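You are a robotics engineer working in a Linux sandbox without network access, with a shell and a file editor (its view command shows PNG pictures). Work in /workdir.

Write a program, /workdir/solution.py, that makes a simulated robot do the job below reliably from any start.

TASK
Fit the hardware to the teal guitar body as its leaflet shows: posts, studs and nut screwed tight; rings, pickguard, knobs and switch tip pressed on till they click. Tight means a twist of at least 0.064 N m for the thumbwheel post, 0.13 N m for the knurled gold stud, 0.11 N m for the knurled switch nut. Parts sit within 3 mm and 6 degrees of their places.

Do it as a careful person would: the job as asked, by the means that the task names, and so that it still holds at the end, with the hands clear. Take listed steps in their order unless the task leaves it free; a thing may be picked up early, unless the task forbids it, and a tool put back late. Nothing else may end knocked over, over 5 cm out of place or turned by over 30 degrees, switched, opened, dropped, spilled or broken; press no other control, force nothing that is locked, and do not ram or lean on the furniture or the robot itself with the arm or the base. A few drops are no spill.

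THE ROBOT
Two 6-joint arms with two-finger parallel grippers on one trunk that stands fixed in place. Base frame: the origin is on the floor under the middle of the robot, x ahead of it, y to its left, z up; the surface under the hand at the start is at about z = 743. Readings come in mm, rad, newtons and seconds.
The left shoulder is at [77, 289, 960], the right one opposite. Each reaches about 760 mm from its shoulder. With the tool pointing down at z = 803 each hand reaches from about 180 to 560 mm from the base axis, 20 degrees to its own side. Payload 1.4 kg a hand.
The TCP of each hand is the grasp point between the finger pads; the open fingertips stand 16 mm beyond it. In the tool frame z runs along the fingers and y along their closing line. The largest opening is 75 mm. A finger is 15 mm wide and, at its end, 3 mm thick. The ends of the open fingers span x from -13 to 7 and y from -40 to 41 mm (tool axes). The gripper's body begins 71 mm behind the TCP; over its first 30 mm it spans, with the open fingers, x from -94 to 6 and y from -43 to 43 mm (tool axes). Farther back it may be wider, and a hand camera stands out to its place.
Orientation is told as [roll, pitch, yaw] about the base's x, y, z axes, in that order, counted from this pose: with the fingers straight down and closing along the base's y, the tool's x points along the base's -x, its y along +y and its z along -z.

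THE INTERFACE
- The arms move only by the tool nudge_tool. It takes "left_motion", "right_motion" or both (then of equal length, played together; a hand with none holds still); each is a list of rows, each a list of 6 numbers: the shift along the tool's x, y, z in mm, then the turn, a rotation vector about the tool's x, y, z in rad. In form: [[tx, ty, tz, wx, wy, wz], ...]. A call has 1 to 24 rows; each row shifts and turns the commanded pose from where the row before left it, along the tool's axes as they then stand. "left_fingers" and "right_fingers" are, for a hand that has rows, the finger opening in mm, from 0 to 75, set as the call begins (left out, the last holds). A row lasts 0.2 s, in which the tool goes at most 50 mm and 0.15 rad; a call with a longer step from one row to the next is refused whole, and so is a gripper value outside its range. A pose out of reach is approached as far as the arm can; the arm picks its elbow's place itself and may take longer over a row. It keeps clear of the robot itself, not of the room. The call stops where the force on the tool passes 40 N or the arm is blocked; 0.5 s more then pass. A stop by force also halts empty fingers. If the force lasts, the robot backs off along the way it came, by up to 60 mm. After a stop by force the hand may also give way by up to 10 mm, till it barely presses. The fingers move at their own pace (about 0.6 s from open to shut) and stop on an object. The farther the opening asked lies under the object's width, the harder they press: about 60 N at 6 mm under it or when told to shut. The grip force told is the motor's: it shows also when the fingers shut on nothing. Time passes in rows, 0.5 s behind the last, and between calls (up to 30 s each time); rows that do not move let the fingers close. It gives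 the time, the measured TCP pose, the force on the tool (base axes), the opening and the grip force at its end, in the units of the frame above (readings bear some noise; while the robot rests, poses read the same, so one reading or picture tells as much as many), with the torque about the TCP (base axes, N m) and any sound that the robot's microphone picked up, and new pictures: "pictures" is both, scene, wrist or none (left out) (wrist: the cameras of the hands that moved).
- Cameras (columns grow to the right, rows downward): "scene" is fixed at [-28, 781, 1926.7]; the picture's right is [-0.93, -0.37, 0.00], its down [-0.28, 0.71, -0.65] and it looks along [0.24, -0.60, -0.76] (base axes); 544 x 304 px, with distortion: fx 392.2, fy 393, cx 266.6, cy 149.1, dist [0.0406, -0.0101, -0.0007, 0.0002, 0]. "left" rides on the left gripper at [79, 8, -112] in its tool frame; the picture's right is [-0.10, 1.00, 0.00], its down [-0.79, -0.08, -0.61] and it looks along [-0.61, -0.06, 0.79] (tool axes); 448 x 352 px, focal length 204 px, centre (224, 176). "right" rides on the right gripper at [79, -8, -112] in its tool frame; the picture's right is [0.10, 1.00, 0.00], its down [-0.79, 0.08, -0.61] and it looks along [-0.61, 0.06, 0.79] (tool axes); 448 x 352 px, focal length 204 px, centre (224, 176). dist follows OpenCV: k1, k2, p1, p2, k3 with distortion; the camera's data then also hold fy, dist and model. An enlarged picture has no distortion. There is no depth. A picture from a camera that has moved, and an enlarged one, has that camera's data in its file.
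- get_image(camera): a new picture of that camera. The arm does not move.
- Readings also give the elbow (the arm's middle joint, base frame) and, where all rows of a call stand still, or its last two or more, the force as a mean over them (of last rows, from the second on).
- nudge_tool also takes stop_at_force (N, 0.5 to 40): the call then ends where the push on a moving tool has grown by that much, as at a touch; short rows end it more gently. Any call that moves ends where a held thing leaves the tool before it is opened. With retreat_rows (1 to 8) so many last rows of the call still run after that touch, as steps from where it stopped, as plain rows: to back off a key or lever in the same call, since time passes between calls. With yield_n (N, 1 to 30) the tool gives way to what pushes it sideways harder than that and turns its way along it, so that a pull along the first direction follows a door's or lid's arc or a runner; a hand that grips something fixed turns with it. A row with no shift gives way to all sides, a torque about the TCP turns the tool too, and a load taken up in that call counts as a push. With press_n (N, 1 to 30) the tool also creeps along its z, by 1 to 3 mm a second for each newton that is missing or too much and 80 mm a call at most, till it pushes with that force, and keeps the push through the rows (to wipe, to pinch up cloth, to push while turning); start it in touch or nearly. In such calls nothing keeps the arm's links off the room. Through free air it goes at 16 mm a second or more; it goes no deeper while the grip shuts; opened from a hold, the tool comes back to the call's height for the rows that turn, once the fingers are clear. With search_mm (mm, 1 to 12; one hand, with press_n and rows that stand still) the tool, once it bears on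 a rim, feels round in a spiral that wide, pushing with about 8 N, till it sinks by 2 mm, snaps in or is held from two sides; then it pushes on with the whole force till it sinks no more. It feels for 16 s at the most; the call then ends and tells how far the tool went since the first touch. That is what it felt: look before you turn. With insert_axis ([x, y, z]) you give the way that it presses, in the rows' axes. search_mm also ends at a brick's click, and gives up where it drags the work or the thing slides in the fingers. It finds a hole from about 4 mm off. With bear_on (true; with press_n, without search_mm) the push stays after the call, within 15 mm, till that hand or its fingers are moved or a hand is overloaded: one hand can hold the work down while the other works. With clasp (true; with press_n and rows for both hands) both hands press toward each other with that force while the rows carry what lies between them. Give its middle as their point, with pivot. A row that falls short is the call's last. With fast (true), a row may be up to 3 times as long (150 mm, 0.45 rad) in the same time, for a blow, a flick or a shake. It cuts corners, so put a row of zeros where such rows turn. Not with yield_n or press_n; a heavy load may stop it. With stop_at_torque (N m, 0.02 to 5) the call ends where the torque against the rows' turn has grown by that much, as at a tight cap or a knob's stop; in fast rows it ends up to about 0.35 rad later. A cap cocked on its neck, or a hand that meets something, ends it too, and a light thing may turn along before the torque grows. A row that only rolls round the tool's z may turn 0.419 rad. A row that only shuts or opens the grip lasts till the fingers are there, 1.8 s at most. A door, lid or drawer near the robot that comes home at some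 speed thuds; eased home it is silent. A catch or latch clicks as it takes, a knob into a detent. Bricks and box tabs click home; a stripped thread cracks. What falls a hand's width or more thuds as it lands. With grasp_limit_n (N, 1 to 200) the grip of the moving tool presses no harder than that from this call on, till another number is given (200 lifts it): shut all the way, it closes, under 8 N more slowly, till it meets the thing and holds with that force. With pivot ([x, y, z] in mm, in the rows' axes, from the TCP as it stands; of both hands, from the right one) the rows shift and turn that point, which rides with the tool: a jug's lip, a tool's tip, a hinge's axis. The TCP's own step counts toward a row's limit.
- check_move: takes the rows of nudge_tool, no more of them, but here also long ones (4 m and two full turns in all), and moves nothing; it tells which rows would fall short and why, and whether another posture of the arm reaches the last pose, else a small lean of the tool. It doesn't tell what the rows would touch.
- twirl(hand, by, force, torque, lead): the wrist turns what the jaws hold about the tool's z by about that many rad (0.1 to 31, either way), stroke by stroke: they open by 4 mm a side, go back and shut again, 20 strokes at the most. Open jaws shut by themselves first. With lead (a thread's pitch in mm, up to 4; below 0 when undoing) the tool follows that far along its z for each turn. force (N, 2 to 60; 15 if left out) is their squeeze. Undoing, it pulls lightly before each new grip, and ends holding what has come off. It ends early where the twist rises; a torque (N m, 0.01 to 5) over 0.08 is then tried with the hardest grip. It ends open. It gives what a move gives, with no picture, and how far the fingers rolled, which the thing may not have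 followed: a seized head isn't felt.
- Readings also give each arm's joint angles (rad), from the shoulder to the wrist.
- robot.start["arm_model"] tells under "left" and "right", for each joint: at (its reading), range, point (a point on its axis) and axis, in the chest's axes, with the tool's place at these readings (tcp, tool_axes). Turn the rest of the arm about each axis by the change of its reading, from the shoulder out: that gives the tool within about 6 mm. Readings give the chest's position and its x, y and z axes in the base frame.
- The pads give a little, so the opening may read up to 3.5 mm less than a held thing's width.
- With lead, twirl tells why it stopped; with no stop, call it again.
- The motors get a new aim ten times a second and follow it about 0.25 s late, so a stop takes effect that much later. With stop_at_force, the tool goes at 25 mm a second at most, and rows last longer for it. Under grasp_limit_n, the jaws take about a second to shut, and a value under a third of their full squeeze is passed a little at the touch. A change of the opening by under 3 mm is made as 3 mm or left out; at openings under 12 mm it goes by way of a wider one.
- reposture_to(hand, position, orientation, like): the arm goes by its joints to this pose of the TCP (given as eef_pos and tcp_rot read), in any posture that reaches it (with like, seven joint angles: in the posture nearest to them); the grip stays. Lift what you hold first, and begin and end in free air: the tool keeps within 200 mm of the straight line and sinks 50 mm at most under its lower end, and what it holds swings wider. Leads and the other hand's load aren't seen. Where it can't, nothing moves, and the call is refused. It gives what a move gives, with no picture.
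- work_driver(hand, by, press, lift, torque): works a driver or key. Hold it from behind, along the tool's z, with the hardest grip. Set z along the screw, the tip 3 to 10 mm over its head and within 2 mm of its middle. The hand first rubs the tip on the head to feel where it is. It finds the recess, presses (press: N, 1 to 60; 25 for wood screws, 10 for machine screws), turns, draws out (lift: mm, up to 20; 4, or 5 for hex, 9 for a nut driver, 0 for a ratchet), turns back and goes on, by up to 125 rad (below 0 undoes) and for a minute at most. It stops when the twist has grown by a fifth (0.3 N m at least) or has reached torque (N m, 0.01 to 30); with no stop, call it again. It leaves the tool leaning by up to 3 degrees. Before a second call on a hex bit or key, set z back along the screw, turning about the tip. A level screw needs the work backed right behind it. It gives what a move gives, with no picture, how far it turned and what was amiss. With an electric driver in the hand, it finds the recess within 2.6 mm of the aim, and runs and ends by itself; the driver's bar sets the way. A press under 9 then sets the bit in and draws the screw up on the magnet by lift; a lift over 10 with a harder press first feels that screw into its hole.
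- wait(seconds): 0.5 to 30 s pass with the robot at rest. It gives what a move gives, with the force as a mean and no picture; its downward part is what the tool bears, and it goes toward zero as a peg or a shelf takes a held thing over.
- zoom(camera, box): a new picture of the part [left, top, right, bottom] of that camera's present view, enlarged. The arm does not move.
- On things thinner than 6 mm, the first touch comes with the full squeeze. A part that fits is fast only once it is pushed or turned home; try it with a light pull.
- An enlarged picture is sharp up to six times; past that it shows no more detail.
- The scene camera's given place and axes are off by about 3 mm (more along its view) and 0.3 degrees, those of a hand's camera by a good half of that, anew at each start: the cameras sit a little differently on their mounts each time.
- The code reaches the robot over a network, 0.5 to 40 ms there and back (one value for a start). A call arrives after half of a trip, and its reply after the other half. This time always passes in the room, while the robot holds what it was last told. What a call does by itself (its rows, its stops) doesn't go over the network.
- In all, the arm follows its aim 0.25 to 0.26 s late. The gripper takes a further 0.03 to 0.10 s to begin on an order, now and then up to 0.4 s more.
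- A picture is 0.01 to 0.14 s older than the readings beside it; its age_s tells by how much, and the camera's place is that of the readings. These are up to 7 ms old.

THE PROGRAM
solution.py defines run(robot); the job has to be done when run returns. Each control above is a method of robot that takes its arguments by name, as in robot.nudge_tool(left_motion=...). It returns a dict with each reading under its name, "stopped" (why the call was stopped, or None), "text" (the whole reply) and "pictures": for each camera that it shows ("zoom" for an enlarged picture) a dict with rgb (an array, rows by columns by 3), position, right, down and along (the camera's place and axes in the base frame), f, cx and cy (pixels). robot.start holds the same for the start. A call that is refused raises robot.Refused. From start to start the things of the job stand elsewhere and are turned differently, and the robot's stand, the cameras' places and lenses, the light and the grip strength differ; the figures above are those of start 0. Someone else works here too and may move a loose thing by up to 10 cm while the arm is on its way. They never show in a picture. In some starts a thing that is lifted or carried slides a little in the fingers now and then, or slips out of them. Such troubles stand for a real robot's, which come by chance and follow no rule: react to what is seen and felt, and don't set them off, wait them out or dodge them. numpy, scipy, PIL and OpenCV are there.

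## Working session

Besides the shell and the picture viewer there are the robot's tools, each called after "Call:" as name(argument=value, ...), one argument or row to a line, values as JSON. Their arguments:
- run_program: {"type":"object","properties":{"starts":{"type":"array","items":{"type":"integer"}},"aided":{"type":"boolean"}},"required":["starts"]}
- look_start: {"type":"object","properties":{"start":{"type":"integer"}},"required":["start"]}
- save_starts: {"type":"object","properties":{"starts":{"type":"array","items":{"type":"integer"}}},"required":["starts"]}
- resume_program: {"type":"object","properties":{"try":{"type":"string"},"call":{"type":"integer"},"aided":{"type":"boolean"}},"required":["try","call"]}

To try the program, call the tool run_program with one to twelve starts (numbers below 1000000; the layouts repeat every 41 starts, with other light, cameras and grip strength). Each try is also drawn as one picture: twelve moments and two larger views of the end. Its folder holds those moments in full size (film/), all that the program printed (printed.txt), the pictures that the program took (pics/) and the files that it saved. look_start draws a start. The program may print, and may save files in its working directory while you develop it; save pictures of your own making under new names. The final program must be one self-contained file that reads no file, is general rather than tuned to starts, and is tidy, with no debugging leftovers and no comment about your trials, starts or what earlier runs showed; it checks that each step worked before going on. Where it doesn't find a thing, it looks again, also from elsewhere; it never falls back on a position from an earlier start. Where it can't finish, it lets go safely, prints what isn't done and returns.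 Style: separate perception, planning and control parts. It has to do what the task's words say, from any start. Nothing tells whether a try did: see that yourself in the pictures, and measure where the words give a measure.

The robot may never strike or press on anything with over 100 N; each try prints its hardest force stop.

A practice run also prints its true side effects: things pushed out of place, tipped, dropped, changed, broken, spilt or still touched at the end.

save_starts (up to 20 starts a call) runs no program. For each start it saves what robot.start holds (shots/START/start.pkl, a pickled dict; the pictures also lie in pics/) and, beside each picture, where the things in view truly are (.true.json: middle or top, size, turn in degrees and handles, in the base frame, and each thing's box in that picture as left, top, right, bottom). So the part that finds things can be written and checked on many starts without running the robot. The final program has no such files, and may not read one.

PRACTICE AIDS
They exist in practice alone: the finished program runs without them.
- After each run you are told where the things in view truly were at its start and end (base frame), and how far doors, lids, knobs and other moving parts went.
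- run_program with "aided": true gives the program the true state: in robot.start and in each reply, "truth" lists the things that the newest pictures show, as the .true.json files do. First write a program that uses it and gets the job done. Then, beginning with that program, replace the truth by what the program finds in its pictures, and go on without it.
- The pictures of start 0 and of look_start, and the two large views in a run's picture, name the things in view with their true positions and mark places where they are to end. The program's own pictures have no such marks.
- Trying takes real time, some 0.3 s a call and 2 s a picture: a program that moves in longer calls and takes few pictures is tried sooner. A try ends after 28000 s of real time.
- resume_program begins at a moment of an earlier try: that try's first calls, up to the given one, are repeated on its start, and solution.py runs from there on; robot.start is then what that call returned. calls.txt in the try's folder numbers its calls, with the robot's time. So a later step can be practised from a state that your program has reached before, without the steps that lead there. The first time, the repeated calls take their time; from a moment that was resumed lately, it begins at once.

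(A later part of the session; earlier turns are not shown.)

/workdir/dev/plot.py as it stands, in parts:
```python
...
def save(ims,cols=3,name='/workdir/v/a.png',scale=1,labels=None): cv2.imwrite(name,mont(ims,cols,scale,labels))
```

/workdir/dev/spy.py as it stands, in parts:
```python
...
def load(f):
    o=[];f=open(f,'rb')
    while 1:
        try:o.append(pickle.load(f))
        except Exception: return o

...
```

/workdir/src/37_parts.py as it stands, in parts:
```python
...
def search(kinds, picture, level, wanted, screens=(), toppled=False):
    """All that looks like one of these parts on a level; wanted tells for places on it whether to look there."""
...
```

```bash
cd /workdir && python - <<'E' | head -c 9000
import json,glob,re
calls={int(l.split()[0]):(float(l.split()[1]),l.split()[3]) for l in open('runs/046_start250/calls.txt')}
fs=sorted(glob.glob('runs/046_start250/pics/*.json'), key=lambda f:int(re.search(r'/(\d+)_',f.split('pics')[1]).group(1)))
for f in fs:
    n=int(f.split('/')[-1].split('_')[0])
    d=json.load(open(f))
    p=d.get('position')
    if n and 1740<calls[n][0]<2150: print(f.split('/')[-1], calls[n][0], [round(x) for x in p], [round(x,2) for x in d['along']], round(d.get('f',0)))
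E
```

```text
1635_zoom.json 1745.0 [286, 418, 869] [0.27, -0.56, -0.79] 953
1638_zoom.json 1746.4 [288, 418, 885] [0.27, -0.56, -0.79] 1222
1641_zoom.json 1747.2 [286, 72, 941] [0.25, -0.56, -0.79] 1223
1642_zoom.json 1747.3 [286, 72, 941] [0.25, -0.56, -0.79] 400
1644_zoom.json 1748.8 [291, 75, 934] [0.25, -0.56, -0.79] 1222
1645_zoom.json 1748.9 [291, 75, 934] [0.25, -0.56, -0.79] 388
1650_zoom.json 1753.7 [288, 72, 934] [0.27, -0.56, -0.78] 1223
1651_zoom.json 1753.7 [288, 72, 934] [0.27, -0.56, -0.78] 385
1654_zoom.json 1757.5 [285, 71, 932] [0.29, -0.54, -0.79] 1222
1655_zoom.json 1757.5 [285, 71, 932] [0.29, -0.54, -0.79] 384
1657_zoom.json 1759.8 [294, 74, 933] [0.21, -0.58, -0.79] 1223
1658_zoom.json 1759.8 [294, 74, 933] [0.21, -0.58, -0.79] 384
1660_zoom.json 1764.9 [295, 75, 928] [0.2, -0.57, -0.8] 1223
1661_zoom.json 1769.2 [295, 75, 928] [0.2, -0.57, -0.8] 376
1663_zoom.json 1770.0 [290, 75, 924] [0.25, -0.57, -0.79] 1223
1664_zoom.json 1771.6 [290, 75, 924] [0.25, -0.57, -0.79] 369
1666_zoom.json 1780.1 [288, 73, 922] [0.26, -0.56, -0.78] 1223
1667_zoom.json 1780.8 [288, 73, 922] [0.26, -0.56, -0.78] 366
1670_zoom.json 1785.6 [289, 74, 921] [0.26, -0.56, -0.79] 1223
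1671_zoom.json 1786.9 [289, 74, 921] [0.26, -0.56, -0.79] 365
1674_zoom.json 1794.4 [289, 74, 920] [0.25, -0.56, -0.79] 1223
1675_zoom.json 1794.4 [289, 74, 920] [0.25, -0.56, -0.79] 363
1677_zoom.json 1794.5 [290, 75, 956] [0.26, -0.56, -0.79] 820
1678_zoom.json 1794.5 [290, 75, 956] [0.26, -0.56, -0.79] 428
1681_zoom.json 1794.5 [506, 386, 918] [0.12, -0.6, -0.79] 814
1683_zoom.json 1794.6 [506, 381, 888] [0.12, -0.61, -0.78] 1046
1689_zoom.json 1805.0 [507, 382, 870] [0.13, -0.61, -0.78] 959
1692_zoom.json 1810.0 [506, 382, 887] [0.13, -0.61, -0.78] 1226
1696_zoom.json 1818.9 [264, -155, 944] [0.45, 0.41, -0.79] 1226
1697_zoom.json 1818.9 [264, -155, 944] [0.45, 0.41, -0.79] 403
1699_zoom.json 1818.9 [264, -156, 936] [0.45, 0.42, -0.79] 1226
1700_zoom.json 1818.9 [264, -156, 936] [0.45, 0.42, -0.79] 394
1702_zoom.json 1819.0 [266, -159, 936] [0.43, 0.43, -0.79] 1226
1703_zoom.json 1819.0 [266, -159, 936] [0.43, 0.43, -0.79] 390
1705_zoom.json 1819.0 [267, -159, 927] [0.43, 0.44, -0.79] 1226
1706_zoom.json 1824.9 [267, -159, 927] [0.43, 0.44, -0.79] 374
1708_zoom.json 1825.7 [262, -157, 925] [0.46, 0.42, -0.79] 1226
1709_zoom.json 1827.5 [262, -157, 925] [0.46, 0.42, -0.79] 371
1712_zoom.json 1829.8 [263, -156, 923] [0.45, 0.42, -0.79] 1226
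1713_zoom.json 1831.4 [263, -156, 923] [0.45, 0.42, -0.79] 368
1716_zoom.json 1837.9 [262, -156, 921] [0.45, 0.42, -0.78] 1226
1717_zoom.json 1843.2 [262, -156, 921] [0.45, 0.42, -0.78] 364
1719_zoom.json 1843.9 [264, -156, 956] [0.45, 0.43, -0.78] 824
1720_zoom.json 1843.9 [264, -156, 956] [0.45, 0.43, -0.78] 430
1724_zoom.json 1844.0 [681, 231, 864] [0.43, -0.74, -0.52] 772
1730_zoom.json 1850.6 [637, 73, 840] [0.79, 0.41, -0.45] 940
1737_zoom.json 1861.3 [505, 260, 933] [0.86, -0.45, -0.25] 810
1738_zoom.json 1863.2 [505, 260, 933] [0.86, -0.45, -0.25] 809
1739_zoom.json 1868.1 [505, 260, 933] [0.86, -0.45, -0.25] 809
1740_zoom.json 1868.8 [505, 260, 933] [0.86, -0.45, -0.25] 810
1741_zoom.json 1868.8 [505, 260, 933] [0.86, -0.45, -0.25] 810
1742_zoom.json 1868.9 [505, 260, 933] [0.86, -0.45, -0.25] 809
1743_zoom.json 1868.9 [505, 260, 933] [0.86, -0.45, -0.25] 809
1744_zoom.json 1868.9 [505, 260, 933] [0.86, -0.45, -0.25] 810
1745_left.json 1868.9 [505, 260, 933] [0.86, -0.45, -0.25] 204
1748_zoom.json 1869.0 [638, 70, 858] [0.79, 0.41, -0.45] 742
1752_zoom.json 1875.3 [636, 69, 836] [0.79, 0.41, -0.45] 940
1759_zoom.json 1891.9 [508, 249, 932] [0.85, -0.46, -0.24] 810
1760_zoom.json 1893.2 [508, 249, 932] [0.85, -0.46, -0.24] 809
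1761_zoom.json 1895.2 [508, 249, 932] [0.85, -0.46, -0.24] 809
1762_zoom.json 1900.5 [508, 249, 932] [0.85, -0.46, -0.24] 810
1763_zoom.json 1901.2 [508, 249, 932] [0.85, -0.46, -0.24] 810
1764_zoom.json 1901.3 [508, 249, 932] [0.85, -0.46, -0.24] 809
1765_zoom.json 1901.3 [508, 249, 932] [0.85, -0.46, -0.24] 809
1766_zoom.json 1901.3 [508, 249, 932] [0.85, -0.46, -0.24] 810
1767_left.json 1901.3 [508, 249, 932] [0.85, -0.46, -0.24] 204
1770_zoom.json 1901.4 [686, 222, 864] [0.42, -0.75, -0.51] 766
1774_zoom.json 1907.9 [686, 220, 843] [0.42, -0.75, -0.51] 953
1781_zoom.json 1916.9 [510, 270, 932] [0.86, -0.45, -0.25] 810
1782_zoom.json 1918.2 [510, 270, 932] [0.86, -0.45, -0.25] 809
1783_zoom.json 1920.2 [510, 269, 931] [0.86, -0.45, -0.25] 809
1784_zoom.json 1925.3 [510, 269, 931] [0.86, -0.45, -0.25] 810
1785_zoom.json 1926.0 [510, 269, 931] [0.86, -0.45, -0.25] 810
1786_zoom.json 1926.0 [510, 269, 931] [0.86, -0.45, -0.25] 809
1787_zoom.json 1926.0 [510, 269, 931] [0.86, -0.45, -0.25] 809
1788_zoom.json 1926.0 [510, 269, 931] [0.86, -0.45, -0.25] 810
1789_left.json 1926.0 [510, 269, 931] [0.86, -0.45, -0.25] 204
1792_zoom.json 1926.1 [640, 71, 858] [0.79, 0.41, -0.45] 739
1796_zoom.json 1932.7 [639, 68, 841] [0.8, 0.41, -0.44] 937
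1804_zoom.json 1942.7 [505, 260, 931] [0.86, -0.45, -0.25] 810
1805_zoom.json 1944.6 [505, 260, 931] [0.86, -0.45, -0.25] 809
1806_zoom.json 1949.5 [505, 260, 931] [0.86, -0.45, -0.25] 809
1807_zoom.json 1950.2 [505, 260, 931] [0.86, -0.45, -0.25] 810
1808_zoom.json 1950.2 [505, 260, 931] [0.86, -0.45, -0.25] 810
1809_zoom.json 1950.3 [505, 260, 931] [0.86, -0.45, -0.25] 809
1810_zoom.json 1950.3 [505, 260, 931] [0.86, -0.45, -0.25] 809
1811_zoom.json 1950.3 [505, 260, 931] [0.86, -0.45, -0.25] 810
1812_left.json 1950.3 [505, 260, 931] [0.86, -0.45, -0.25] 204
1815_zoom.json 1950.4 [638, 72, 858] [0.79, 0.41, -0.45] 740
1820_zoom.json 1960.5 [687, 220, 845] [0.43, -0.75, -0.5] 964
1827_zoom.json 1970.9 [512, 268, 933] [0.86, -0.44, -0.25] 810
1828_zoom.json 1970.9 [512, 268, 933] [0.86, -0.44, -0.25] 809
1829_zoom.json 1971.0 [512, 268, 933] [0.86, -0.44, -0.25] 809
1830_zoom.json 1971.0 [512, 268, 933] [0.86, -0.44, -0.25] 810
1831_zoom.json 1971.0 [512, 268, 933] [0.86, -0.44, -0.25] 810
1832_zoom.json 1971.0 [512, 268, 933] [0.86, -0.44, -0.25] 809
1833_zoom.json 1971.0 [512, 268, 933] [0.86, -0.44, -0.25] 809
1834_zoom.json 1971.0 [512, 268, 933] [0.86, -0.44, -0.25] 810
1835_left.json 1976.8 [512, 268, 933] [0.86, -0.44, -0.25] 204
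1838_zoom.json 1979.2 [639, 71, 859] [0.79, 0.41, -0.45] 745
1842_zoom.json 1983.1 [639, 69, 840] [0.8, 0.41, -0.44] 937
1849_zoom.json 1995.5 [508, 249, 931] [0.85, -0.46, -0.25] 810
1850_zoom.json 1995.5 [508, 249, 931] [0.85, -0.46, -0.25] 809
1851_zoom.json 1995.6 [508, 249, 931] [0.85, -0.46, -0.25] 809
1852_zoom.json 1995.6 [508, 249, 931] [0.85, -0.46, -0.25] 810
1853_zoom.json 1995.6 [508, 249, 931] [0.85, -0.46, -0.25] 810
1854_zoom.json 1995.6 [508, 249, 931] [0.85, -0.46, -0.25] 809
1855_zoom.json 1995.6 [508, 249, 931] [0.85, -0.46, -0.25] 809
1856_zoom.json 1995.7 [508, 249, 931] [0.85, -0.46, -0.25] 810
1857_left.json 2001.3 [508, 249, 931] [0.85, -0.46, -0.25] 204
1860_zoom.json 2003.8 [641, 70, 860] [0.79, 0.42, -0.45] 742
1864_zoom.json 2008.0 [640, 68, 838] [0.8, 0.41, -0.44] 935
1871_zoom.json 2020.6 [508, 259, 933] [0.86, -0.45, -0.24] 810
1872_zoom.json 2020.6 [508, 259, 933] [0.86, -0.45, -0.24] 809
1873_zoom.json 2020.6 [508, 259, 933] [0.86, -0.45, -0.24] 809
1874_zoom.json 2020.6 [508, 259, 933] [0.86, -0.45, -0.24] 810
1875_zoom.json 2020.6 [508, 259, 933] [0.86, -0.45, -0.24] 810
1876_zoom.json 2020.6 [508, 259, 933] [0.86, -0.45, -0.24] 809
1877_zoom.json 2020.7 [508, 259, 933] [0.86, -0.45, -0.24] 809
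1878_zoom.json 2020.7 [508, 259, 933] [0.86, -0.45, -0.24] 810
1879_left.json 2026.9 [508, 259, 933] [0.86, -0.45, -0.24] 204
1884_right.json 2031.5 [315, -185, 1100] [0.58, 0.31, -0.76] 204
1890_zoom.json 2044.6 [526, 254, 927] [0.85, -0.45, -0.25] 810
1891_zoom.json 2045.3 [526, 253, 927] [0.85, -0.45, -0.25] 809
1892_zoom.json 2045.3 [526, 253, 926] [0.85, -0.45, -0.25] 809
1893_zoom.json 2045.4 [526, 253, 926] [0.85, -0.45, -0.25] 810
1894_zoom.json 2045.4 [526, 253, 926] [0.85, -0.45, -0.25] 810
1895_zoom.json 2045.4 [526, 253, 926] [0.85, -0.45, -0.25] 809
1896_zoom.json 2045.4 [526, 253, 926] [0.85, -0.45, -0.25] 809
1897_zoom.json 2045.5 [526, 253, 926] [0.85, -0.45, -0.25] 810
1898_left.json 2045.5 [526, 253, 926] [0.85, -0.45, -0.25] 204
1901_zoom.json 2051.3 [640, 71, 861] [0.79, 0.42, -0.44] 740
1905_zoom.json 2058.1 [639, 69, 839] [0.8, 0.41, -0.45] 940
1912_zoom.json 2071.1 [509, 248, 931] [0.85, -0.46, -0.25] 810
1913_zoom.json 2076.4 [509, 248, 931] [0.85, -0.46, -0.25] 809
1914_zoom.json 2077.1 [509, 248, 931] [0.85, -0.46, -0.25] 809
1915_zoom.json 2077.1 [509, 248, 931] [0.85, -0.46, -0.25] 810
1916_zoom.json 2077.1 [509, 248, 931] [0.85, -0.46, -0.25] 810
1917_zoom.json 2077.1 [509, 248, 931] [0.85, -0.46, -0.25] 809
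1918_zoom.json 2077.2 [509, 248, 931] [0.85, -0.46, -0.25] 809
1919_zoom.json 2077.2 [509, 248, 931] [0.85, -0.46, -0.25] 810
1920_left.json 2077.2 [509, 248, 931] [0.85, -0.46, -0.25] 204
1923_zoom.json 2077.3 [689, 220, 865] [0.43, -0.75, -0.51] 761
1927_zoom.json 2085.8 [68Traceback (most recent call last):
  File "<stdin>", line 8, in <module>
KeyError: 2742
```

```bash
cd /workdir && python - <<'E'
from PIL import Image, ImageDraw
ns=['1724_zoom','1730_zoom','1745_left','1748_zoom','1752_zoom','1767_left','1770_zoom','1774_zoom','1789_left','1796_zoom','1820_zoom','1842_zoom']
W=Image.new('RGB',(4*400,3*320))
for i,n in enumerate(ns):
    im=Image.open(f'runs/046_start250/pics/{n}.png').convert('RGB').resize((400,320))
    ImageDraw.Draw(im).text((3,3),n,fill='yellow')
    W.paste(im,((i%4)*400,(i//4)*320))
W.save('/tmp/c250.png')
E
grep -n "AMBER\|KNOB" src/37_parts.py | head; grep -v '#D$' src/60_arm.py | head -c 16000
```

```text
# =====================================================================================================
# CONTROL 1: one arm with soft, sticky joints, and its camera
# =====================================================================================================

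LAG = np.array([(-4.3, -10, -10, -7, -7.5, -7.5),        # rad by which a motor trails its aim, either way
                (4.3, 7.5, 7, 7, 7.5, 7.5)]) * 1e-3
PLAY = np.array([2.7, 1.2, 0.8, 1.0, 1.4, 0.5]) * 1e-3   # rad by which a link trails its motor
SCATTER = np.array([1.8, 4, 5, 4, 2.5, 2.5]) * 1e-3      # rad by which a joint that moves misses its mark
SHOULDER, ELBOW = np.eye(6)[1:3]
ROW_LIMITS = np.array([49, 0.148])                       # mm and rad
VIEW = np.array([448, 352])


class Stopped(Trouble):
    """The robot ended a motion early."""


def fewest_joints(jacobian, error):
    """Turns that undo an error with as few joints as will do, since each that moves adds its own scatter."""
    options = []
    for used in (np.arange(1, 64)[:, None] >> np.arange(6)) & 1:
        part = jacobian * used
        step = np.linalg.solve(part.T @ part + 20 * np.eye(6), part.T @ error)
        options.append((16 * length(part @ step - error) ** 2 + length(part * SCATTER) ** 2, step))
    return min(options, key=lambda option: option[0])[1]


class Arm:
    def __init__(self, robot, side):
        self.robot, self.side, self.sign = robot, side, 1 if side == "left" else -1
        self.base = np.array([60.0, 300.0 * self.sign, 959.9])
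        self.mount, self.f = camera_mount(self.sign), robot.start["pictures"][side]["f"]
        self.errors = np.zeros(12)
        self.motors, self.slack = None, np.zeros(6)
        self.trim = np.zeros((2, 6))    # by which the motors are found to trail more than usual
        self.sounds = []
        self.held, self.grip, self.width = None, None, 0.0    # the part in the fingers, its pose and width there
        self.absorb(robot.start)
        self.aim, self.adrift = self.motors.copy(), True
        self.usual_offset = self.offset_of(robot.start["pictures"][side])

    # ---- readings

    def absorb(self, reply):
        def read(name):
            return np.array(reply[f"{self.side}_{name}"], float)

        q, sign = read("joint angles"), self.sign
        motors = np.array([-sign * q[0], q[1], q[3], q[4], sign * (q[5] - np.pi / 2), sign * q[6]])
        roll, pitch, yaw = read("tcp_rot")
        by_pose = backward(self.base, shift(read("eef_pos")) @ turn(Z * yaw) @ turn(Y * pitch) @ turn(X * roll) @ DOWN)
        if np.abs(by_pose - motors).max() < 0.008:
            motors = (motors + by_pose) / 2
        if self.motors is not None:
            self.slack = np.clip(self.slack - (motors - self.motors), -PLAY, PLAY)
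        self.motors, self.opening, self.moment = motors, float(read("opening")), read("moment")
        self.force = read("mean force" if f"{self.side}_mean force" in reply else "contact_force")
        self.sounds += [str(value) for name, value in reply.items() if "sound" in name or "heard" in name]
        return reply

    @property
    def links(self):
        return self.motors + self.slack

    @property
    def angles(self):
        return self.links + self.errors[:6] + self.errors[6:12] * (self.links - USUAL_ANGLES)

    @property
    def tool(self):
        return forward(self.base, self.angles)

    @property
    def clicked(self):
        return any("snap" in sound or "click" in sound for sound in self.sounds)

    @property
    def empty(self):
        return self.opening < 0.6 * self.width - 1.6

    def as_read(self, angles):
        return USUAL_ANGLES + (angles - self.errors[:6] - USUAL_ANGLES) / (1 + self.errors[6:12])

    # ---- pictures

    def finder(self, tool=None):
        """A blank picture with the whole view's geometry."""
        return Picture(np.zeros((*VIEW[::-1], 0)), self.f, VIEW / 2, (self.tool if tool is None else tool) @ self.mount)

    def offset_of(self, shot):
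        return shot["position"] - origin(forward(self.base, self.motors) @ camera_mount(self.sign))

    def shoot(self, middle, zoom):
        half = VIEW / zoom / 2
        middle = np.clip(middle, half, VIEW - half)
        if zoom > 1.05:
            return self.robot.zoom(camera=self.side, box=np.r_[middle - half, middle + half].tolist())["pictures"]["zoom"]
        return self.robot.get_image(camera=self.side)["pictures"][self.side]

    def picture(self, middle=VIEW / 2, zoom=1.0):
        """Take a picture; if its camera's place shows that the arm has crept on since it was read, read it again."""
        shot = self.shoot(middle, zoom)
        if length(self.offset_of(shot) - self.usual_offset) > 0.9:
            self.absorb(self.robot.wait(seconds=0.5))
            shot = self.shoot(middle, zoom)
        self.usual_offset += (self.offset_of(shot) - self.usual_offset) / 4
        return Picture(shot["rgb"], shot["f"], (shot["cx"], shot["cy"]), self.tool @ self.mount,
                       hand_solids(self.tool, self.opening))

    def picture_of(self, points, margin):
        """The closest picture that shows the points with so many mm around them."""
        finder = self.finder()
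        pixels = np.clip(finder.project(points), 0, VIEW)
        extent = np.ptp(pixels, axis=0) + 2 * margin * self.f / max(np.median(finder.depth(points)), 50)
        return self.picture((pixels.min(0) + pixels.max(0)) / 2, np.clip((VIEW / extent).min(), 1, 6))

    def panorama(self, zoom=4):
        """The half of the view that the hand leaves free, pieced together from enlarged pictures."""
        tiles = [self.picture(VIEW * (column + 0.5, row + 0.5) / zoom, zoom * 0.99)
                 for row in range((zoom + 1) // 2) for column in range(zoom)]
        return pieced_together(self.picture(), tiles)

    # ---- motion

    def synchronise(self):
        """Give the robot an absolute aim, since rows only ever move it by differences."""
        pose = forward(self.base, self.aim)
        orientation = Rotation.from_matrix((pose @ DOWN)[:3, :3]).as_euler("xyz").tolist()
        try:
            reply = self.robot.reposture_to(hand=self.side, position=origin(pose).tolist(), orientation=orientation)
        except self.robot.Refused:
            return
        self.adrift = bool(self.absorb(reply)["stopped"])

    def rows(self, aims):
        poses = forward(self.base, np.vstack([self.aim, aims]))
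        steps = np.linalg.inv(poses[:-1]) @ poses[1:]
        return np.c_[steps[:, :3, 3], Rotation.from_matrix(steps[:, :3, :3]).as_rotvec()]

    def play(self, aims, opening=None, **options):
        """Send aims for the motors, a fifth of a second each."""
        aims = np.clip(aims, RANGES[:, 0] + 0.004, RANGES[:, 1] - 0.004)
        longest = ROW_LIMITS * (3 if options.get("fast") else 1)
        while (sizes := np.linalg.norm(self.rows(aims).reshape(-1, 2, 3), axis=2) / longest).max() > 1:
            aims = np.vstack([np.linspace(a, b, int(size) + 2)[1:] for a, b, size in zip([self.aim, *aims], aims, sizes.max(1))])
        if opening is not None:
            options[f"{self.side}_fingers"] = float(np.clip(opening, 0, 75))
        for part in np.array_split(aims, -(-len(aims) // 24)):
            try:
                reply = self.absorb(self.robot.nudge_tool(**{f"{self.side}_motion": self.rows(part).tolist()}, **options))
            except self.robot.Refused as refusal:
                raise Trouble(f"the {self.side} arm refuses: {refusal}") from refusal
            self.aim = part[-1]
            failure = reply["stopped"] or next((name for name in reply if "out of reach" in name), None)
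            if failure:
                self.aim, self.adrift = self.motors.copy(), True
                if not reply["stopped"]:
                    self.synchronise()
                raise Stopped(f"the {self.side} arm: {failure}")

    def lead_at(self, angles):
        """How far below or above the links the aims must lie to move them; the shoulder's share grows with its load."""
        out = length((origin(joint_frames(self.base, angles)[4]) - self.base)[:2])
        return LAG * (1 + SHOULDER * np.interp(out, (280, 420, 490), (0, 0.6, 1.1))) + np.outer([-1, 1], PLAY) + self.trim

    def learn(self, ways, wanted):
        """Take note of how far the joints that were led down (-1) or up (1) fell short."""
        short = np.clip(wanted - self.links, LAG[0], LAG[1])
        self.trim = np.clip(self.trim + 0.25 * short * (ways == [[-1], [1]]), 0.8 * LAG[0], -0.8 * LAG[0])

    def follow(self, path, opening=None, rest=1, free=True, fingers_first=False, **options):
        """Move through true joint angles, with aims that lead by as much as friction and play take up."""
        path = self.as_read(np.asarray(path))
        limits, lead, aims = self.lead_at(path[-1]), self.aim - self.links, []
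        for angles, step in zip(path, np.diff(np.vstack([self.links, path]), axis=0)):
            lead = np.clip(np.clip(lead, *limits) + step * np.ptp(limits, axis=0) / 0.001, *limits)
            aims.append(angles + lead)
        self.play([self.aim] * fingers_first + aims + aims[-1:] * rest, opening, **options)
        if free and rest:
            self.learn(np.select(lead == limits, (-1, 1), 0), path[-1])

    def step(self, turns, free=True, rows=1, **options):
        """Turn some joints a little, while the aims of the others rest in the middle of their friction."""
        limits, wanted, before = self.lead_at(self.motors), self.links + turns, self.motors
        aim = wanted + np.select([turns < 0, turns > 0], limits, limits.mean(0) - self.slack)
        self.play(np.linspace(aim - turns, aim, rows + 1)[1:], **options)
        if free:
            self.learn(np.sign(turns), wanted + np.sign(turns) * SCATTER * (np.abs(self.motors - before) < 0.0008))

    def relax(self, rows=1, **options):
        """Bring all aims to where the joints neither push nor move, and would sooner sink than rise."""
        neutral = self.motors + self.lead_at(self.motors).mean(0) + 0.002 * (SHOULDER + ELBOW)
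        self.play(np.linspace(self.aim, neutral, rows + 1)[1:], **options)

    def miss(self, pose, point):
        """The shift of a point on the tool, and the turn, that are still lacking to a pose."""
        return np.r_[apply(pose, point) - apply(self.tool, point), rotvec(pose @ inverse(self.tool))]

    def settle(self, pose, point, weights, tries):
        """Close in on a pose till the weighted miss is under 1; tell how large it is in the end."""
        trim = self.trim
        for _ in range(tries):
            error = weights @ self.miss(pose, point)
            if length(error) < 1:
                break
            self.step(fewest_joints(weights @ jacobian_at(self.base, self.angles, apply(self.tool, point)), error))
        error = weights @ self.miss(pose, point)
        if error[2] < -1.5:    # held up by something, which tells nothing of the friction
            self.trim = trim
        return length(error)

    def through(self, poses):
        """The angles for a row of poses, of which all but the last may be left out if they are out of reach."""
        path = backward(self.base, np.array(poses))
        reached = leeway(self.as_read(path)) > -0.02
        if not reached[-1] or reached.mean() < 0.7:
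            raise Trouble(f"a pose is out of the {self.side} arm's reach")
        return path[reached]

    def line(self, start, end, speed):
        """Angles along a straight line that is eased in and out; speed is in mm a row."""
        span = max(length(origin(end) - origin(start)), 150 * length(rotvec(end @ inverse(start))))
        return self.through([blend(start, end, share) for share in eased(span / speed)])

    def glide(self, pose, speed=12.0, **options):
        self.follow(self.line(self.tool, pose, speed), **options)

    def push(self, pose, point, force):
        """Aim so far beyond a pose that the joints' springs press a point of the tool down with a force (N)."""
        angles = self.through([pose])[0]
        beyond = give(self.base, angles, apply(pose, point), force)
        aim = self.as_read(angles) + beyond + np.clip(beyond, *self.lead_at(angles))
        self.play(np.vstack([np.linspace(self.aim, aim, 7)[1:], aim, aim]))
```

View /tmp/c250.png

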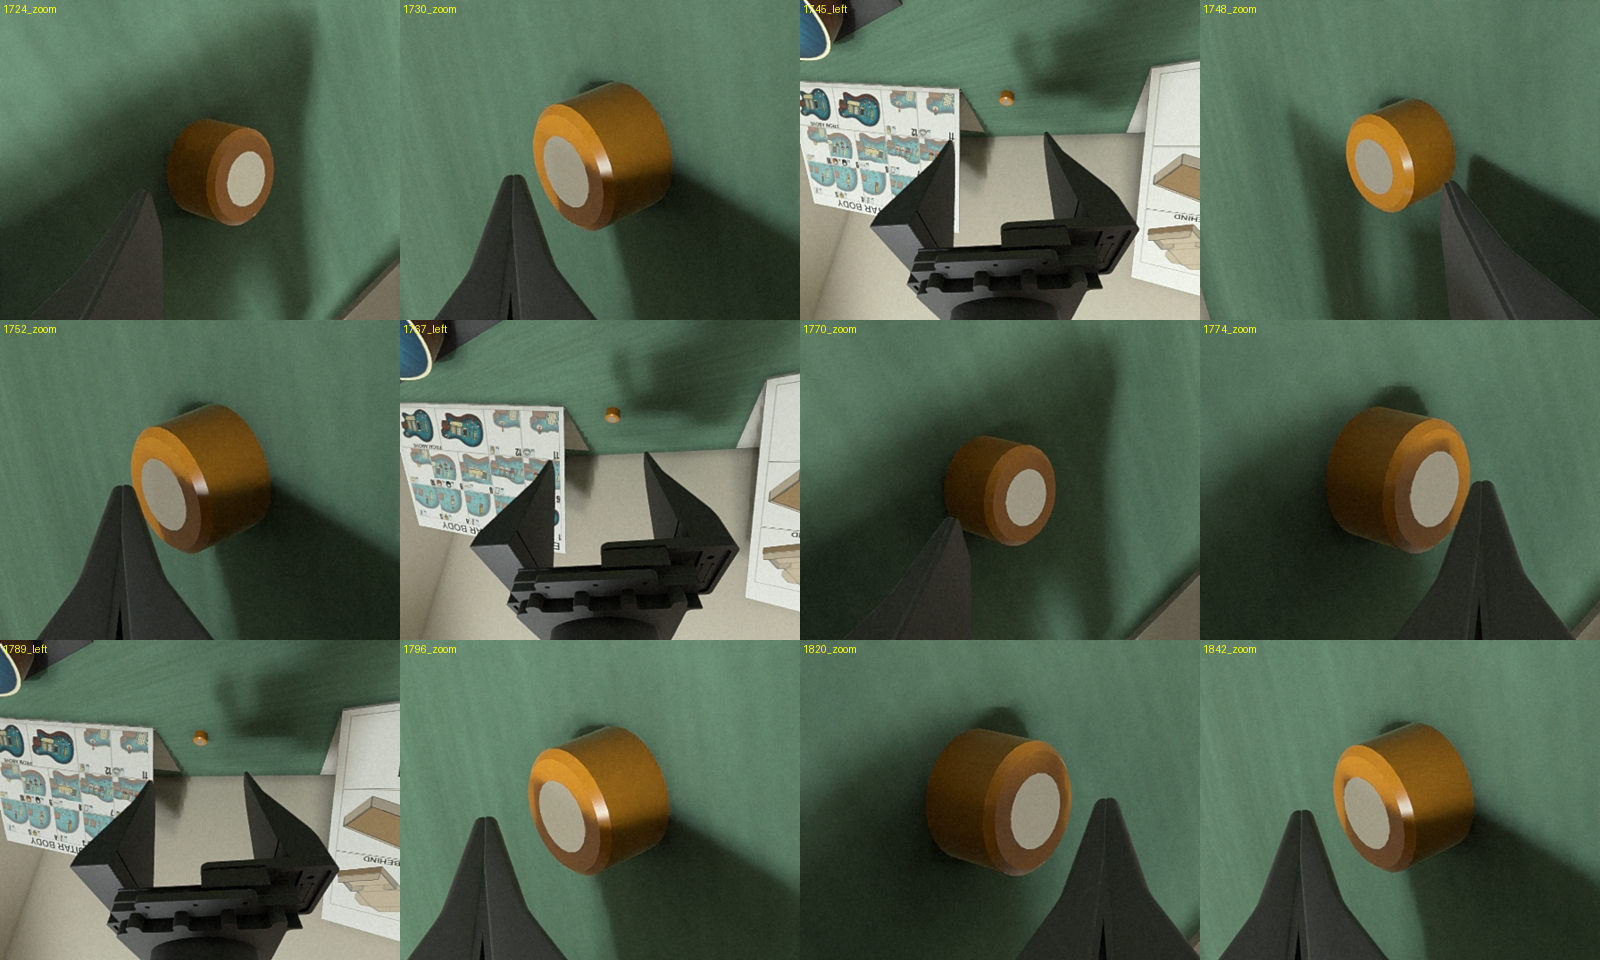

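```bash
cd /workdir && ls shots | tr '\n' ' '; ls shots/4 shots/4/pics; python - <<'E'
import json,glob,numpy as np,os
rows=[]
for s in sorted(map(int,os.listdir('shots'))):
    seen={}
    for f in glob.glob(f'shots/{s}/pics/*.true.json')+glob.glob(f'shots/{s}/*.true.json'):
        d=json.load(open(f))
        things=d if isinstance(d,list) else d.get('things',d)
        for t in things:
            m=t.get('middle') or t.get('top')
            if m is None: continue
            seen[(t.get('name'),tuple(m))]=1
    for n,m in seen:
        r=min(np.hypot(m[0]-60,m[1]-300),np.hypot(m[0]-60,m[1]+300))
        if r>675 and any(k in n for k in ('humb','bridge','tail','plate','post','stud','pickup ring','pickguard','knob','nut','tip')): rows.append((round(r),s,s%41,n,m))
for r in sorted(rows)[::-1]: print(r)
E
ls -t dev | head -20; cat dev/full.txt
```

```text
0 1 10 11 12 13 14 15 16 17 18 19 2 3 4 5 6 7 8 9 shots/4:
pics
start.pkl

shots/4/pics:
000_left.json
000_left.png
000_left.true.json
000_right.json
000_right.png
000_right.true.json
000_scene.json
000_scene.png
000_scene.true.json
d139.py
d144.py
e142.py
e141.py
d143.py
e140.py
d142.py
d141.py
d140.py
__pycache__
spy.py
d138.py
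d137.py
d136.py
d135.py
d134.py
d133.py
d132.py
d131.py
d130.py
import sys; sys.path.insert(0,'/workdir/dev')
from spy import *
import traceback
def run(robot):
    robot=Spy(robot)
    try: work(robot)
    except Exception: say("".join(l for l in traceback.format_exc().splitlines(1) if not l.startswith("    ")))
    finally: robot.done()
from steps import *
def work(robot):
    CAP[:]=3600,80
    F=begin(robot)
    steps(F,range(20))
    F.stand_clear()
```

```bash
cd /workdir && cat src/15_kinematics.py; grep -v '#D$' src/37_parts.py | head -c 9000; cat runs/045*/solution.py | head -80
```

```text
# =====================================================================================================
# KINEMATICS: six angles (azimuth, shoulder, elbow, wrist pitch, wrist yaw, roll), alike for both arms
# =====================================================================================================

LINKS = np.array([(0, 0, 0), (20, 0, 0), (0, 0, 264), (-60, 0, 245), (0, 0, 73.9), (0, 0, 0), (44, 0, 166.5)])
AXES = np.array([Z, Y, Y, Y, -X, -Z])
RANGES = np.array([(-2.5, 2.5), (-1.535, 2.059), (0.25, 3.054), (-1.535, 1.535), (-1.535, 1.535), (-2.059, 2.059)])
USUAL_ANGLES = np.array([0, 0.7, 1.5, 0.9, 0, 0])
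STIFFNESS = np.array([80, 80, 80, 10, 10, 10]) * 1e3     # N mm / rad
DOWN = np.diag([-1.0, 1.0, -1.0, 1.0])


def joint_frames(base, angles):
    """The frames of the six joints and of the tool, for one set of angles or an array of them."""
    angles = np.asarray(angles, float)
    frame, frames = shift(base), []
    for k, axis in enumerate(AXES):
        cross = np.zeros((4, 4))
        cross[:3, :3] = np.cross(np.eye(3), axis)
        angle = angles[..., k, None, None]
        frame = frame @ shift(LINKS[k]) @ (np.eye(4) + np.sin(angle) * cross + (1 - np.cos(angle)) * (cross @ cross))
        frames.append(frame)
    return frames + [frame @ shift(LINKS[-1])]


def forward(base, angles):
    return joint_frames(base, angles)[-1]


def jacobian_at(base, angles, point):
    """How a point that rides on the tool shifts, and how the tool turns, with each joint."""
    frames = np.stack(joint_frames(base, angles)[:-1], -3)
    axes = np.einsum("...kij,kj->...ki", frames[..., :3, :3], AXES)
    return np.concatenate([np.cross(axes, point[..., None, :] - frames[..., :3, 3]), axes], -1).swapaxes(-1, -2)


def give(base, angles, point, force):
    """How far the joints must be aimed beyond their angles for their springs to press a point down with a force (N)."""
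    return -force * jacobian_at(base, angles, point)[..., 2, :] / STIFFNESS


def backward(base, tools):
    """The angles for one tool pose or an array of them, elbow up; not numbers where it is too far."""
    wrist = tools[..., :3, 3] - tools[..., :3, :3] @ LINKS[-1] - base
    azimuth = np.arctan2(wrist[..., 1], wrist[..., 0])
    out = np.stack([np.cos(azimuth), np.sin(azimuth), 0 * azimuth], -1)
    side = np.einsum("...i,...ij->...j", np.cross(Z, out), tools[..., :3, :3])
    pitch = np.arctan2((out * tools[..., :3, 2]).sum(-1), tools[..., 2, 2]) % (2 * np.pi)
    far = (out * wrist).sum(-1) - LINKS[1, 0] - LINKS[4, 2] * np.sin(pitch)
    high = wrist[..., 2] - LINKS[4, 2] * np.cos(pitch)
    upper, fore = length(LINKS[2]), length(LINKS[3])
    with np.errstate(invalid="ignore"):
        bend = np.arccos((far ** 2 + high ** 2 - upper ** 2 - fore ** 2) / (2 * upper * fore))
    shoulder = np.arctan2(far, high) - np.arctan2(fore * np.sin(bend), upper + fore * np.cos(bend))
    elbow = bend - np.arctan2(LINKS[3, 0], LINKS[3, 2])
    return np.stack([azimuth, shoulder, elbow, pitch - shoulder - elbow, np.arcsin(np.clip(side[..., 2], -1, 1)),
                     np.arctan2(-side[..., 0], side[..., 1])], -1)


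def leeway(angles):
    """How far the angles are from the nearest joint limit; negative beyond it."""
    return np.nan_to_num(np.minimum(angles - RANGES[:, 0], RANGES[:, 1] - angles).min(-1), nan=-1.0)


def hand_pose(point, yaw=0.0, tilt=0.0):
    """Fingers down with the camera behind them; tilt swings the fingers away from the camera's side."""
    return shift(point) @ turn(Z * yaw) @ turn(-Y * tilt) @ DOWN
# =====================================================================================================
# PERCEPTION 3: finding the parts
# =====================================================================================================

# For each colour, its range in redness, blueness and brightness (logarithms, against the table's green).
COLOUR_RANGES = np.array([
    [(-0.08, 0.08), (-0.14, 0.09), (-1.5, 0.6)], [(0.20, 0.37), (-0.17, 0.07), (-0.3, 2)],
    [(0.33, 0.53), (-2.0, -0.42), (-1.3, 2)], [(0.54, 2.0), (-2.0, -0.35), (-1.3, 2)],
    [(0.15, 0.34), (0.04, 0.30), (-4, -0.45)], [(0.15, 0.33), (0.05, 0.30), (-0.1, 2)],
    [(-3, -0.12), (0.10, 2), (-2, 2)]], np.float32)
COLOUR_BLUR = np.array([0.05, 0.08, 0.25], np.float32)


class Palette:
    """Tells colours apart in one picture, whose cast and exposure it takes from the green table."""

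    def __init__(self, picture):
        shades = self.shades(picture.pyramid[2].reshape(-1, 3))
        green = (np.abs(shades[:, :2] + [0.2, 0.24]) < [0.11, 0.15]).all(1)
        usual = np.array([-0.18, -0.23, np.log(125)], np.float32)
        self.green = np.median(shades[green], axis=0) if green.mean() > 0.06 else usual

    @staticmethod
    def shades(rgb):
        return np.concatenate([chroma(rgb), np.log(np.float32(rgb[..., 1:2]) + 8)], -1)

    def __call__(self, rgb):
        """How well each pixel goes with each colour, from 0 to 1."""
        shades = (self.shades(rgb) - self.green)[..., None, :]
        beyond = (shades - np.clip(shades, COLOUR_RANGES[..., 0], COLOUR_RANGES[..., 1])) / COLOUR_BLUR
        likeness = np.exp(-(beyond ** 2).sum(-1))
        likeness[..., CREAM] = np.maximum(likeness[..., CREAM], 0.8 * (rgb[..., :2].min(-1) > 235))
        return likeness


class Find:
    """A part as seen in a picture; form tells how well its edges agree, merit how well both edges and colours do."""

    def __init__(self, kind, sighting, picture, palette, screens=()):
        self.kind, self.pose, self.support = kind, sighting.pose, sighting.support
        self.middle = apply(self.pose, kind.shape.middle)
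        spots, colours = kind.shape.patches_from(self.pose, picture.eye, [*screens, *picture.hand])
        shown = picture.shows(spots)
        share = sighting.seen / max(kind.shape.outline_from(self.pose, picture.eye)[2].sum(), 1)
        self.hue = 0.72
        if shown.sum() > 2:
            likeness = palette(sample(picture.smooth, picture.project(spots[shown])))
            self.hue = likeness[np.arange(len(likeness)), colours[shown]].mean()
        self.evidence, outline = sighting.evidence(picture.eye)
        self.form = min(self.support, 0.55 + self.evidence / outline, 0.3 + 1.3 * sighting.weakest) * min(0.5 + share / 1.6, 1)
        if kind in HUMBUCKERS and lean(self.pose) > 1.1 and self.hue < 0.45:    # only its gold foot tells its ends apart
            self.form, self.evidence = self.form / 2, self.evidence - outline / 2
        self.merit = self.form * (0.55 + 0.45 * min(self.hue / 0.8, 1))


def resting(kind, place, yaw=0.0, tipped=0.0):
    """The pose of a part that rests on a level surface, its middle over a place on it."""
    pose = turn(Z * yaw) @ turn(Y * tipped)
    return shift(place - np.r_[apply(pose, kind.shape.middle)[:2], apply(pose, kind.shape.corners)[:, 2].min()]) @ pose


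def locate(kind, guesses, picture, palette, reach, loose, screens=(), tries=1):
    """The best fit of a part from guesses that may be off by reach (mm) across the view."""
    shape = kind.shape
    middle = apply(guesses[0], shape.middle)
    if picture.depth(middle) < 40:
        return Find(kind, Sighting(guesses[0]), picture, palette)
    grain = 0.35 + shape.radius / 55
    coarse, fine = (picture.toward(middle, shape.radius + reach + 4, per_px) for per_px in (grain, grain / 2))
    field, colours = EdgeField(coarse, 1), palette(coarse.rgb)
    slid = sorted((field.slide(shape, guess, screens, reach, colours) for guess in guesses), key=lambda s: -s[0])
    finds = []
    for _, guess in slid[:tries]:
        sighting = fit(shape, guess, [fine], screens, loose, (6, 3, 2))
        if picture.f / picture.depth(middle) > 2.5 / grain:
            sharp = fit(shape, sighting.pose, [picture], screens, loose, (4, 3), anchor=guess)
            sighting.pose = sharp.pose
        finds.append(Find(kind, sighting, picture, palette, screens))
    return max(finds, key=lambda find: find.merit)


def variations(kind, pose, yaws=(), leans=()):
    """A pose, and others turned about the vertical or leaning all ways."""
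    middle = apply(pose, kind.shape.middle)
    turns = [Z * yaw * sign for yaw in yaws for sign in (-1, 1) if kind.folds or lean(pose) > 0.2]
    turns += [np.r_[way, 0] for angle in leans for way in circle(angle, sides=8)]
    return [pose] + [turn_about(middle, vector) @ pose for vector in turns]


def clearly_better(find, other):
    return find.evidence > other.evidence + 0.12 * abs(other.evidence) + 2


def at_rest(find, picture, level, screens, tipped):
    """The best fit, in the direction of a find, of the same part resting on a level, tipped by an angle."""
    kind = find.kind
    rise = apply(resting(kind, 0 * Z, 0, tipped), kind.shape.middle)[2]
    place = picture.on_level(picture.project(find.middle), level + rise) - Z * rise
    count = 2 if kind.folds and tipped else 20 if 0 < tipped < 3 else 1
    yaws = np.arctan2(-find.pose[0, 1], find.pose[1, 1]) + np.arange(count) * 2 * np.pi / count
    guesses = [resting(kind, place, yaw, tipped) for yaw in yaws]
    return locate(kind, guesses, picture, Palette(picture), 10, (3, 0.1 if tipped else (0.015, 0.015, 0.1)), screens, 2)


def best_attitude(find, picture, level, screens):
    """A part is taken to rest on the level, and much as it was found, unless the picture clearly tells otherwise."""
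    angles = sorted([0, *find.kind.lying], key=lambda tipped: abs(tipped - lean(find.pose)))
    usual, *others = [at_rest(find, picture, level, screens, tipped) for tipped in angles]
    for rival in (max(others, key=lambda each: each.evidence, default=usual), find):
        usual = rival if clearly_better(rival, usual) else usual
    return usual


def stencil(kind, pose, per_px):
    """A part's shadow from above as a filter that answers 1 to its colour within and none around."""
    size = 2 * int((kind.shape.radius + 8) / per_px) + 1
    mask = np.zeros((size, size), np.uint8)
    for solid in kind.shape.solids:
        corners = apply(pose, solid.corners)[:, :2] * [1, -1] / per_px + size // 2
        cv2.fillConvexPoly(mask, cv2.convexHull(np.int32(corners.round())), 1)
    if kind.shape.bore and lean(pose) < 0.1:
        cv2.circle(mask, (size // 2,) * 2, int(kind.shape.bore / per_px), 0, -1)
    rim = cv2.dilate(mask, None, iterations=3) - cv2.dilate(mask, None)
    return np.float32(mask / mask.sum() - 0.7 * rim / rim.sum())


def likely_places(kind, view, paint, allowed, level, tipped):
    """Poses at which the view from above has a patch of paint with a part's outline; the rims of vast patches come last."""
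    per_px = (view.eye[2] - level) / view.f
    steps = 1 if not (kind.folds or tipped) else 12 if not kind.folds else 32
    yaws = (np.arange(steps) * 2 * np.pi / steps)[:steps // (kind.folds or 1)]
    scores = np.array([cv2.filter2D(paint, -1, stencil(kind, resting(kind, 0 * Z, yaw, tipped), per_px)) for yaw in yaws])
    best, poses = np.float32(scores.max(0) * allowed), []
    rise = apply(resting(kind, 0 * Z, 0, tipped), kind.shape.middle)[2] * 1.2
    ways = (0, np.pi) if kind.folds and 0 < tipped < 3 else (0,)
    _, labels, patches, _ = cv2.connectedComponentsWithStats(np.uint8(paint > 0.85))
    vast = (patches[labels, cv2.CC_STAT_AREA] * per_px ** 2 > 9000) & (labels > 0)
    best = np.where(vast, (best - 0.27) / 2.5, best - 0.27)
    for _ in range(8):
        _, score, _, (column, row) = cv2.minMaxLoc(best)
        if score <= 0:
            break
        place = view.on_level([column + 0.5, row + 0.5], level + rise) - Z * rise
        poses += [resting(kind, place, yaws[scores[:, row, column].argmax()] + way, tipped) for way in ways]
        cv2.circle(best, (column, row), int(0.75 * kind.shape.radius / per_px + 3), 0, -1)
    return poses


def search_on(host, kind, picture):
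    """The best fit of a part that stands on another one, from which only its edges may tell it."""
    guess = resting(kind, np.r_[host.middle[:2], host.corners[:, 2].max()])
    view = picture.from_above(origin(guess), host.kind.shape.radius + kind.shape.radius, 0.6)
    pose = EdgeField(view, 1).slide(kind.shape, guess, (), host.kind.shape.radius)[1]
    return locate(kind, [pose], picture, Palette(picture), 3, ((6, 6, 0.3), 0.015))


def search_tumbled(kind, picture, place, screens):
    """The best fits of an oblong part that may lean any way on something within a hand's width of a place."""
    shape, palette = kind.shape, Palette(picture)
    coarse, finer = (picture.toward(place, 75 + shape.radimport sys; sys.path.insert(0,'/workdir/dev')
from spy import *
import traceback
def run(robot):
    robot=Spy(robot)
    try: work(robot)
    except Exception: say("".join(l for l in traceback.format_exc().splitlines(1) if not l.startswith("    ")))
    finally: robot.done()
from steps import *
def work(robot):
    CAP[:]=430,11
    F=begin(robot);b=F.bench;arms=F.robot.arms
    part=min((p for p in b.parts if p.kind is RING),key=lambda p:F.reluctance(p,STEPS[9][1]));R=b.relief(part)
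    for k in range(2):
        S=[Station(RING,resting(RING,s,y,np.pi/2),arms,b,R) for s in b.free_spots(part) if s[2]<b.table+1 for y in np.arange(12)*np.pi/6]
        flat=[Station(RING,q,arms,b,R) for q in resting_poses(b,part)]
        best=np.min([s.costs for s in S],0);rem=[0]*len(S)+[(f.costs+best).min()+4 for f in flat]
        m=Move(RING,arms,Station(RING,part.pose,arms,b,R),S+flat,rem);h=Hand(F.robot,m.arm,part);F.in_hand=part
        h.approach(m.grasp,m.width);h.take(m.grasp,m.width)
        with suppress(Trouble): h.put_down(m.target)
        say('LIES',truth('ring'))
        if lean(m.target)>1: break
    part.pose=resting(RING,np.r_[part.middle[:2],b.table]);F.recover()
    F.reluctance=lambda p,s:0 if p is part else 1e9
    drop_loop(F,[9],0);say('LIES',truth('ring'))
    drop_loop(F,[17,12,18,0],0)
import sys; sys.path.insert(0,'/workdir/dev')
from spy import *
import traceback
def run(robot):
    robot=Spy(robot)
    try: work(robot)
    except Exception: say("".join(l for l in traceback.format_exc().splitlines(1) if not l.startswith("    ")))
    finally: robot.done()
from steps import *
def work(robot):
    CAP[:]=430,11
    F=begin(robot);b=F.bench;arms=F.robot.arms
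    part=min((p for p in b.parts if p.kind is RING),key=lambda p:F.reluctance(p,STEPS[9][1]));R=b.relief(part)
    for k in range(2):
        S=[Station(RING,resting(RING,s,y,np.pi/2),arms,b,R) for s in b.free_spots(part) if s[2]<b.table+1 for y in np.arange(12)*np.pi/6]
        flat=[Station(RING,q,arms,b,R) for q in resting_poses(b,part)]
        best=np.min([s.costs for s in S],0);rem=[0]*len(S)+[(f.costs+best).min()+4 for f in flat]
        m=Move(RING,arms,Station(RING,part.pose,arms,b,R),S+flat,rem);h=Hand(F.robot,m.arm,part);F.in_hand=part
        h.approach(m.grasp,m.width);h.take(m.grasp,m.width)
        with suppress(Trouble): h.put_down(m.target)
        say('LIES',truth('ring'))
        if lean(m.target)>1: break
    part.pose=resting(RING,np.r_[part.middle[:2],b.table]);F.recover()
    F.reluctance=lambda p,s:0 if p is part else 1e9
    drop_loop(F,[9],0);say('LIES',truth('ring'))
    drop_loop(F,[17,12,18,0],0)
import sys; sys.path.insert(0,'/workdir/dev')
from spy import *
import traceback
def run(robot):
    robot=Spy(robot)
    try: work(robot)
    except Exception: say("".join(l for l in traceback.format_exc().splitlines(1) if not l.startswith("    ")))
    finally: robot.done()
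from steps import *
def work(robot):
    CAP[:]=430,11
    F=begin(robot);b=F.bench;arms=F.robot.arms
    part=min((p for p in b.parts if p.kind is RING),key=lambda p:F.reluctance(p,STEPS[9][1]));R=b.relief(part)
    for k in range(2):
        S=[Station(RING,resting(RING,s,y,np.pi/2),arms,b,R) for s in b.free_spots(part) if s[2]<b.table+1 for y in np.arange(12)*np.pi/6]
        flat=[Station(RING,q,arms,b,R) for q in resting_poses(b,part)]
        best=np.min([s.costs for s in S],0);rem=[0]*len(S)+[(f.costs+best).min()+4 for f in flat]
        m=Move(RING,arms,Station(RING,part.pose,arms,b,R),S+flat,rem);h=Hand(F.robot,m.arm,part);F.in_hand=part
        h.approach(m.grasp,m.width);h.take(m.grasp,m.width)
        with suppress(Trouble): h.put_down(m.target)
        say('LIES',truth('ring'))
        if lean(m.target)>1: break
    part.pose=resting(RING,np.r_[part.middle[:2],b.table]);F.recover()
    F.reluctance=lambda p,s:0 if p is part else 1e9
    drop_loop(F,[9],0);say('LIES',truth('ring'))
    drop_loop(F,[17,12,18,0],0)
```

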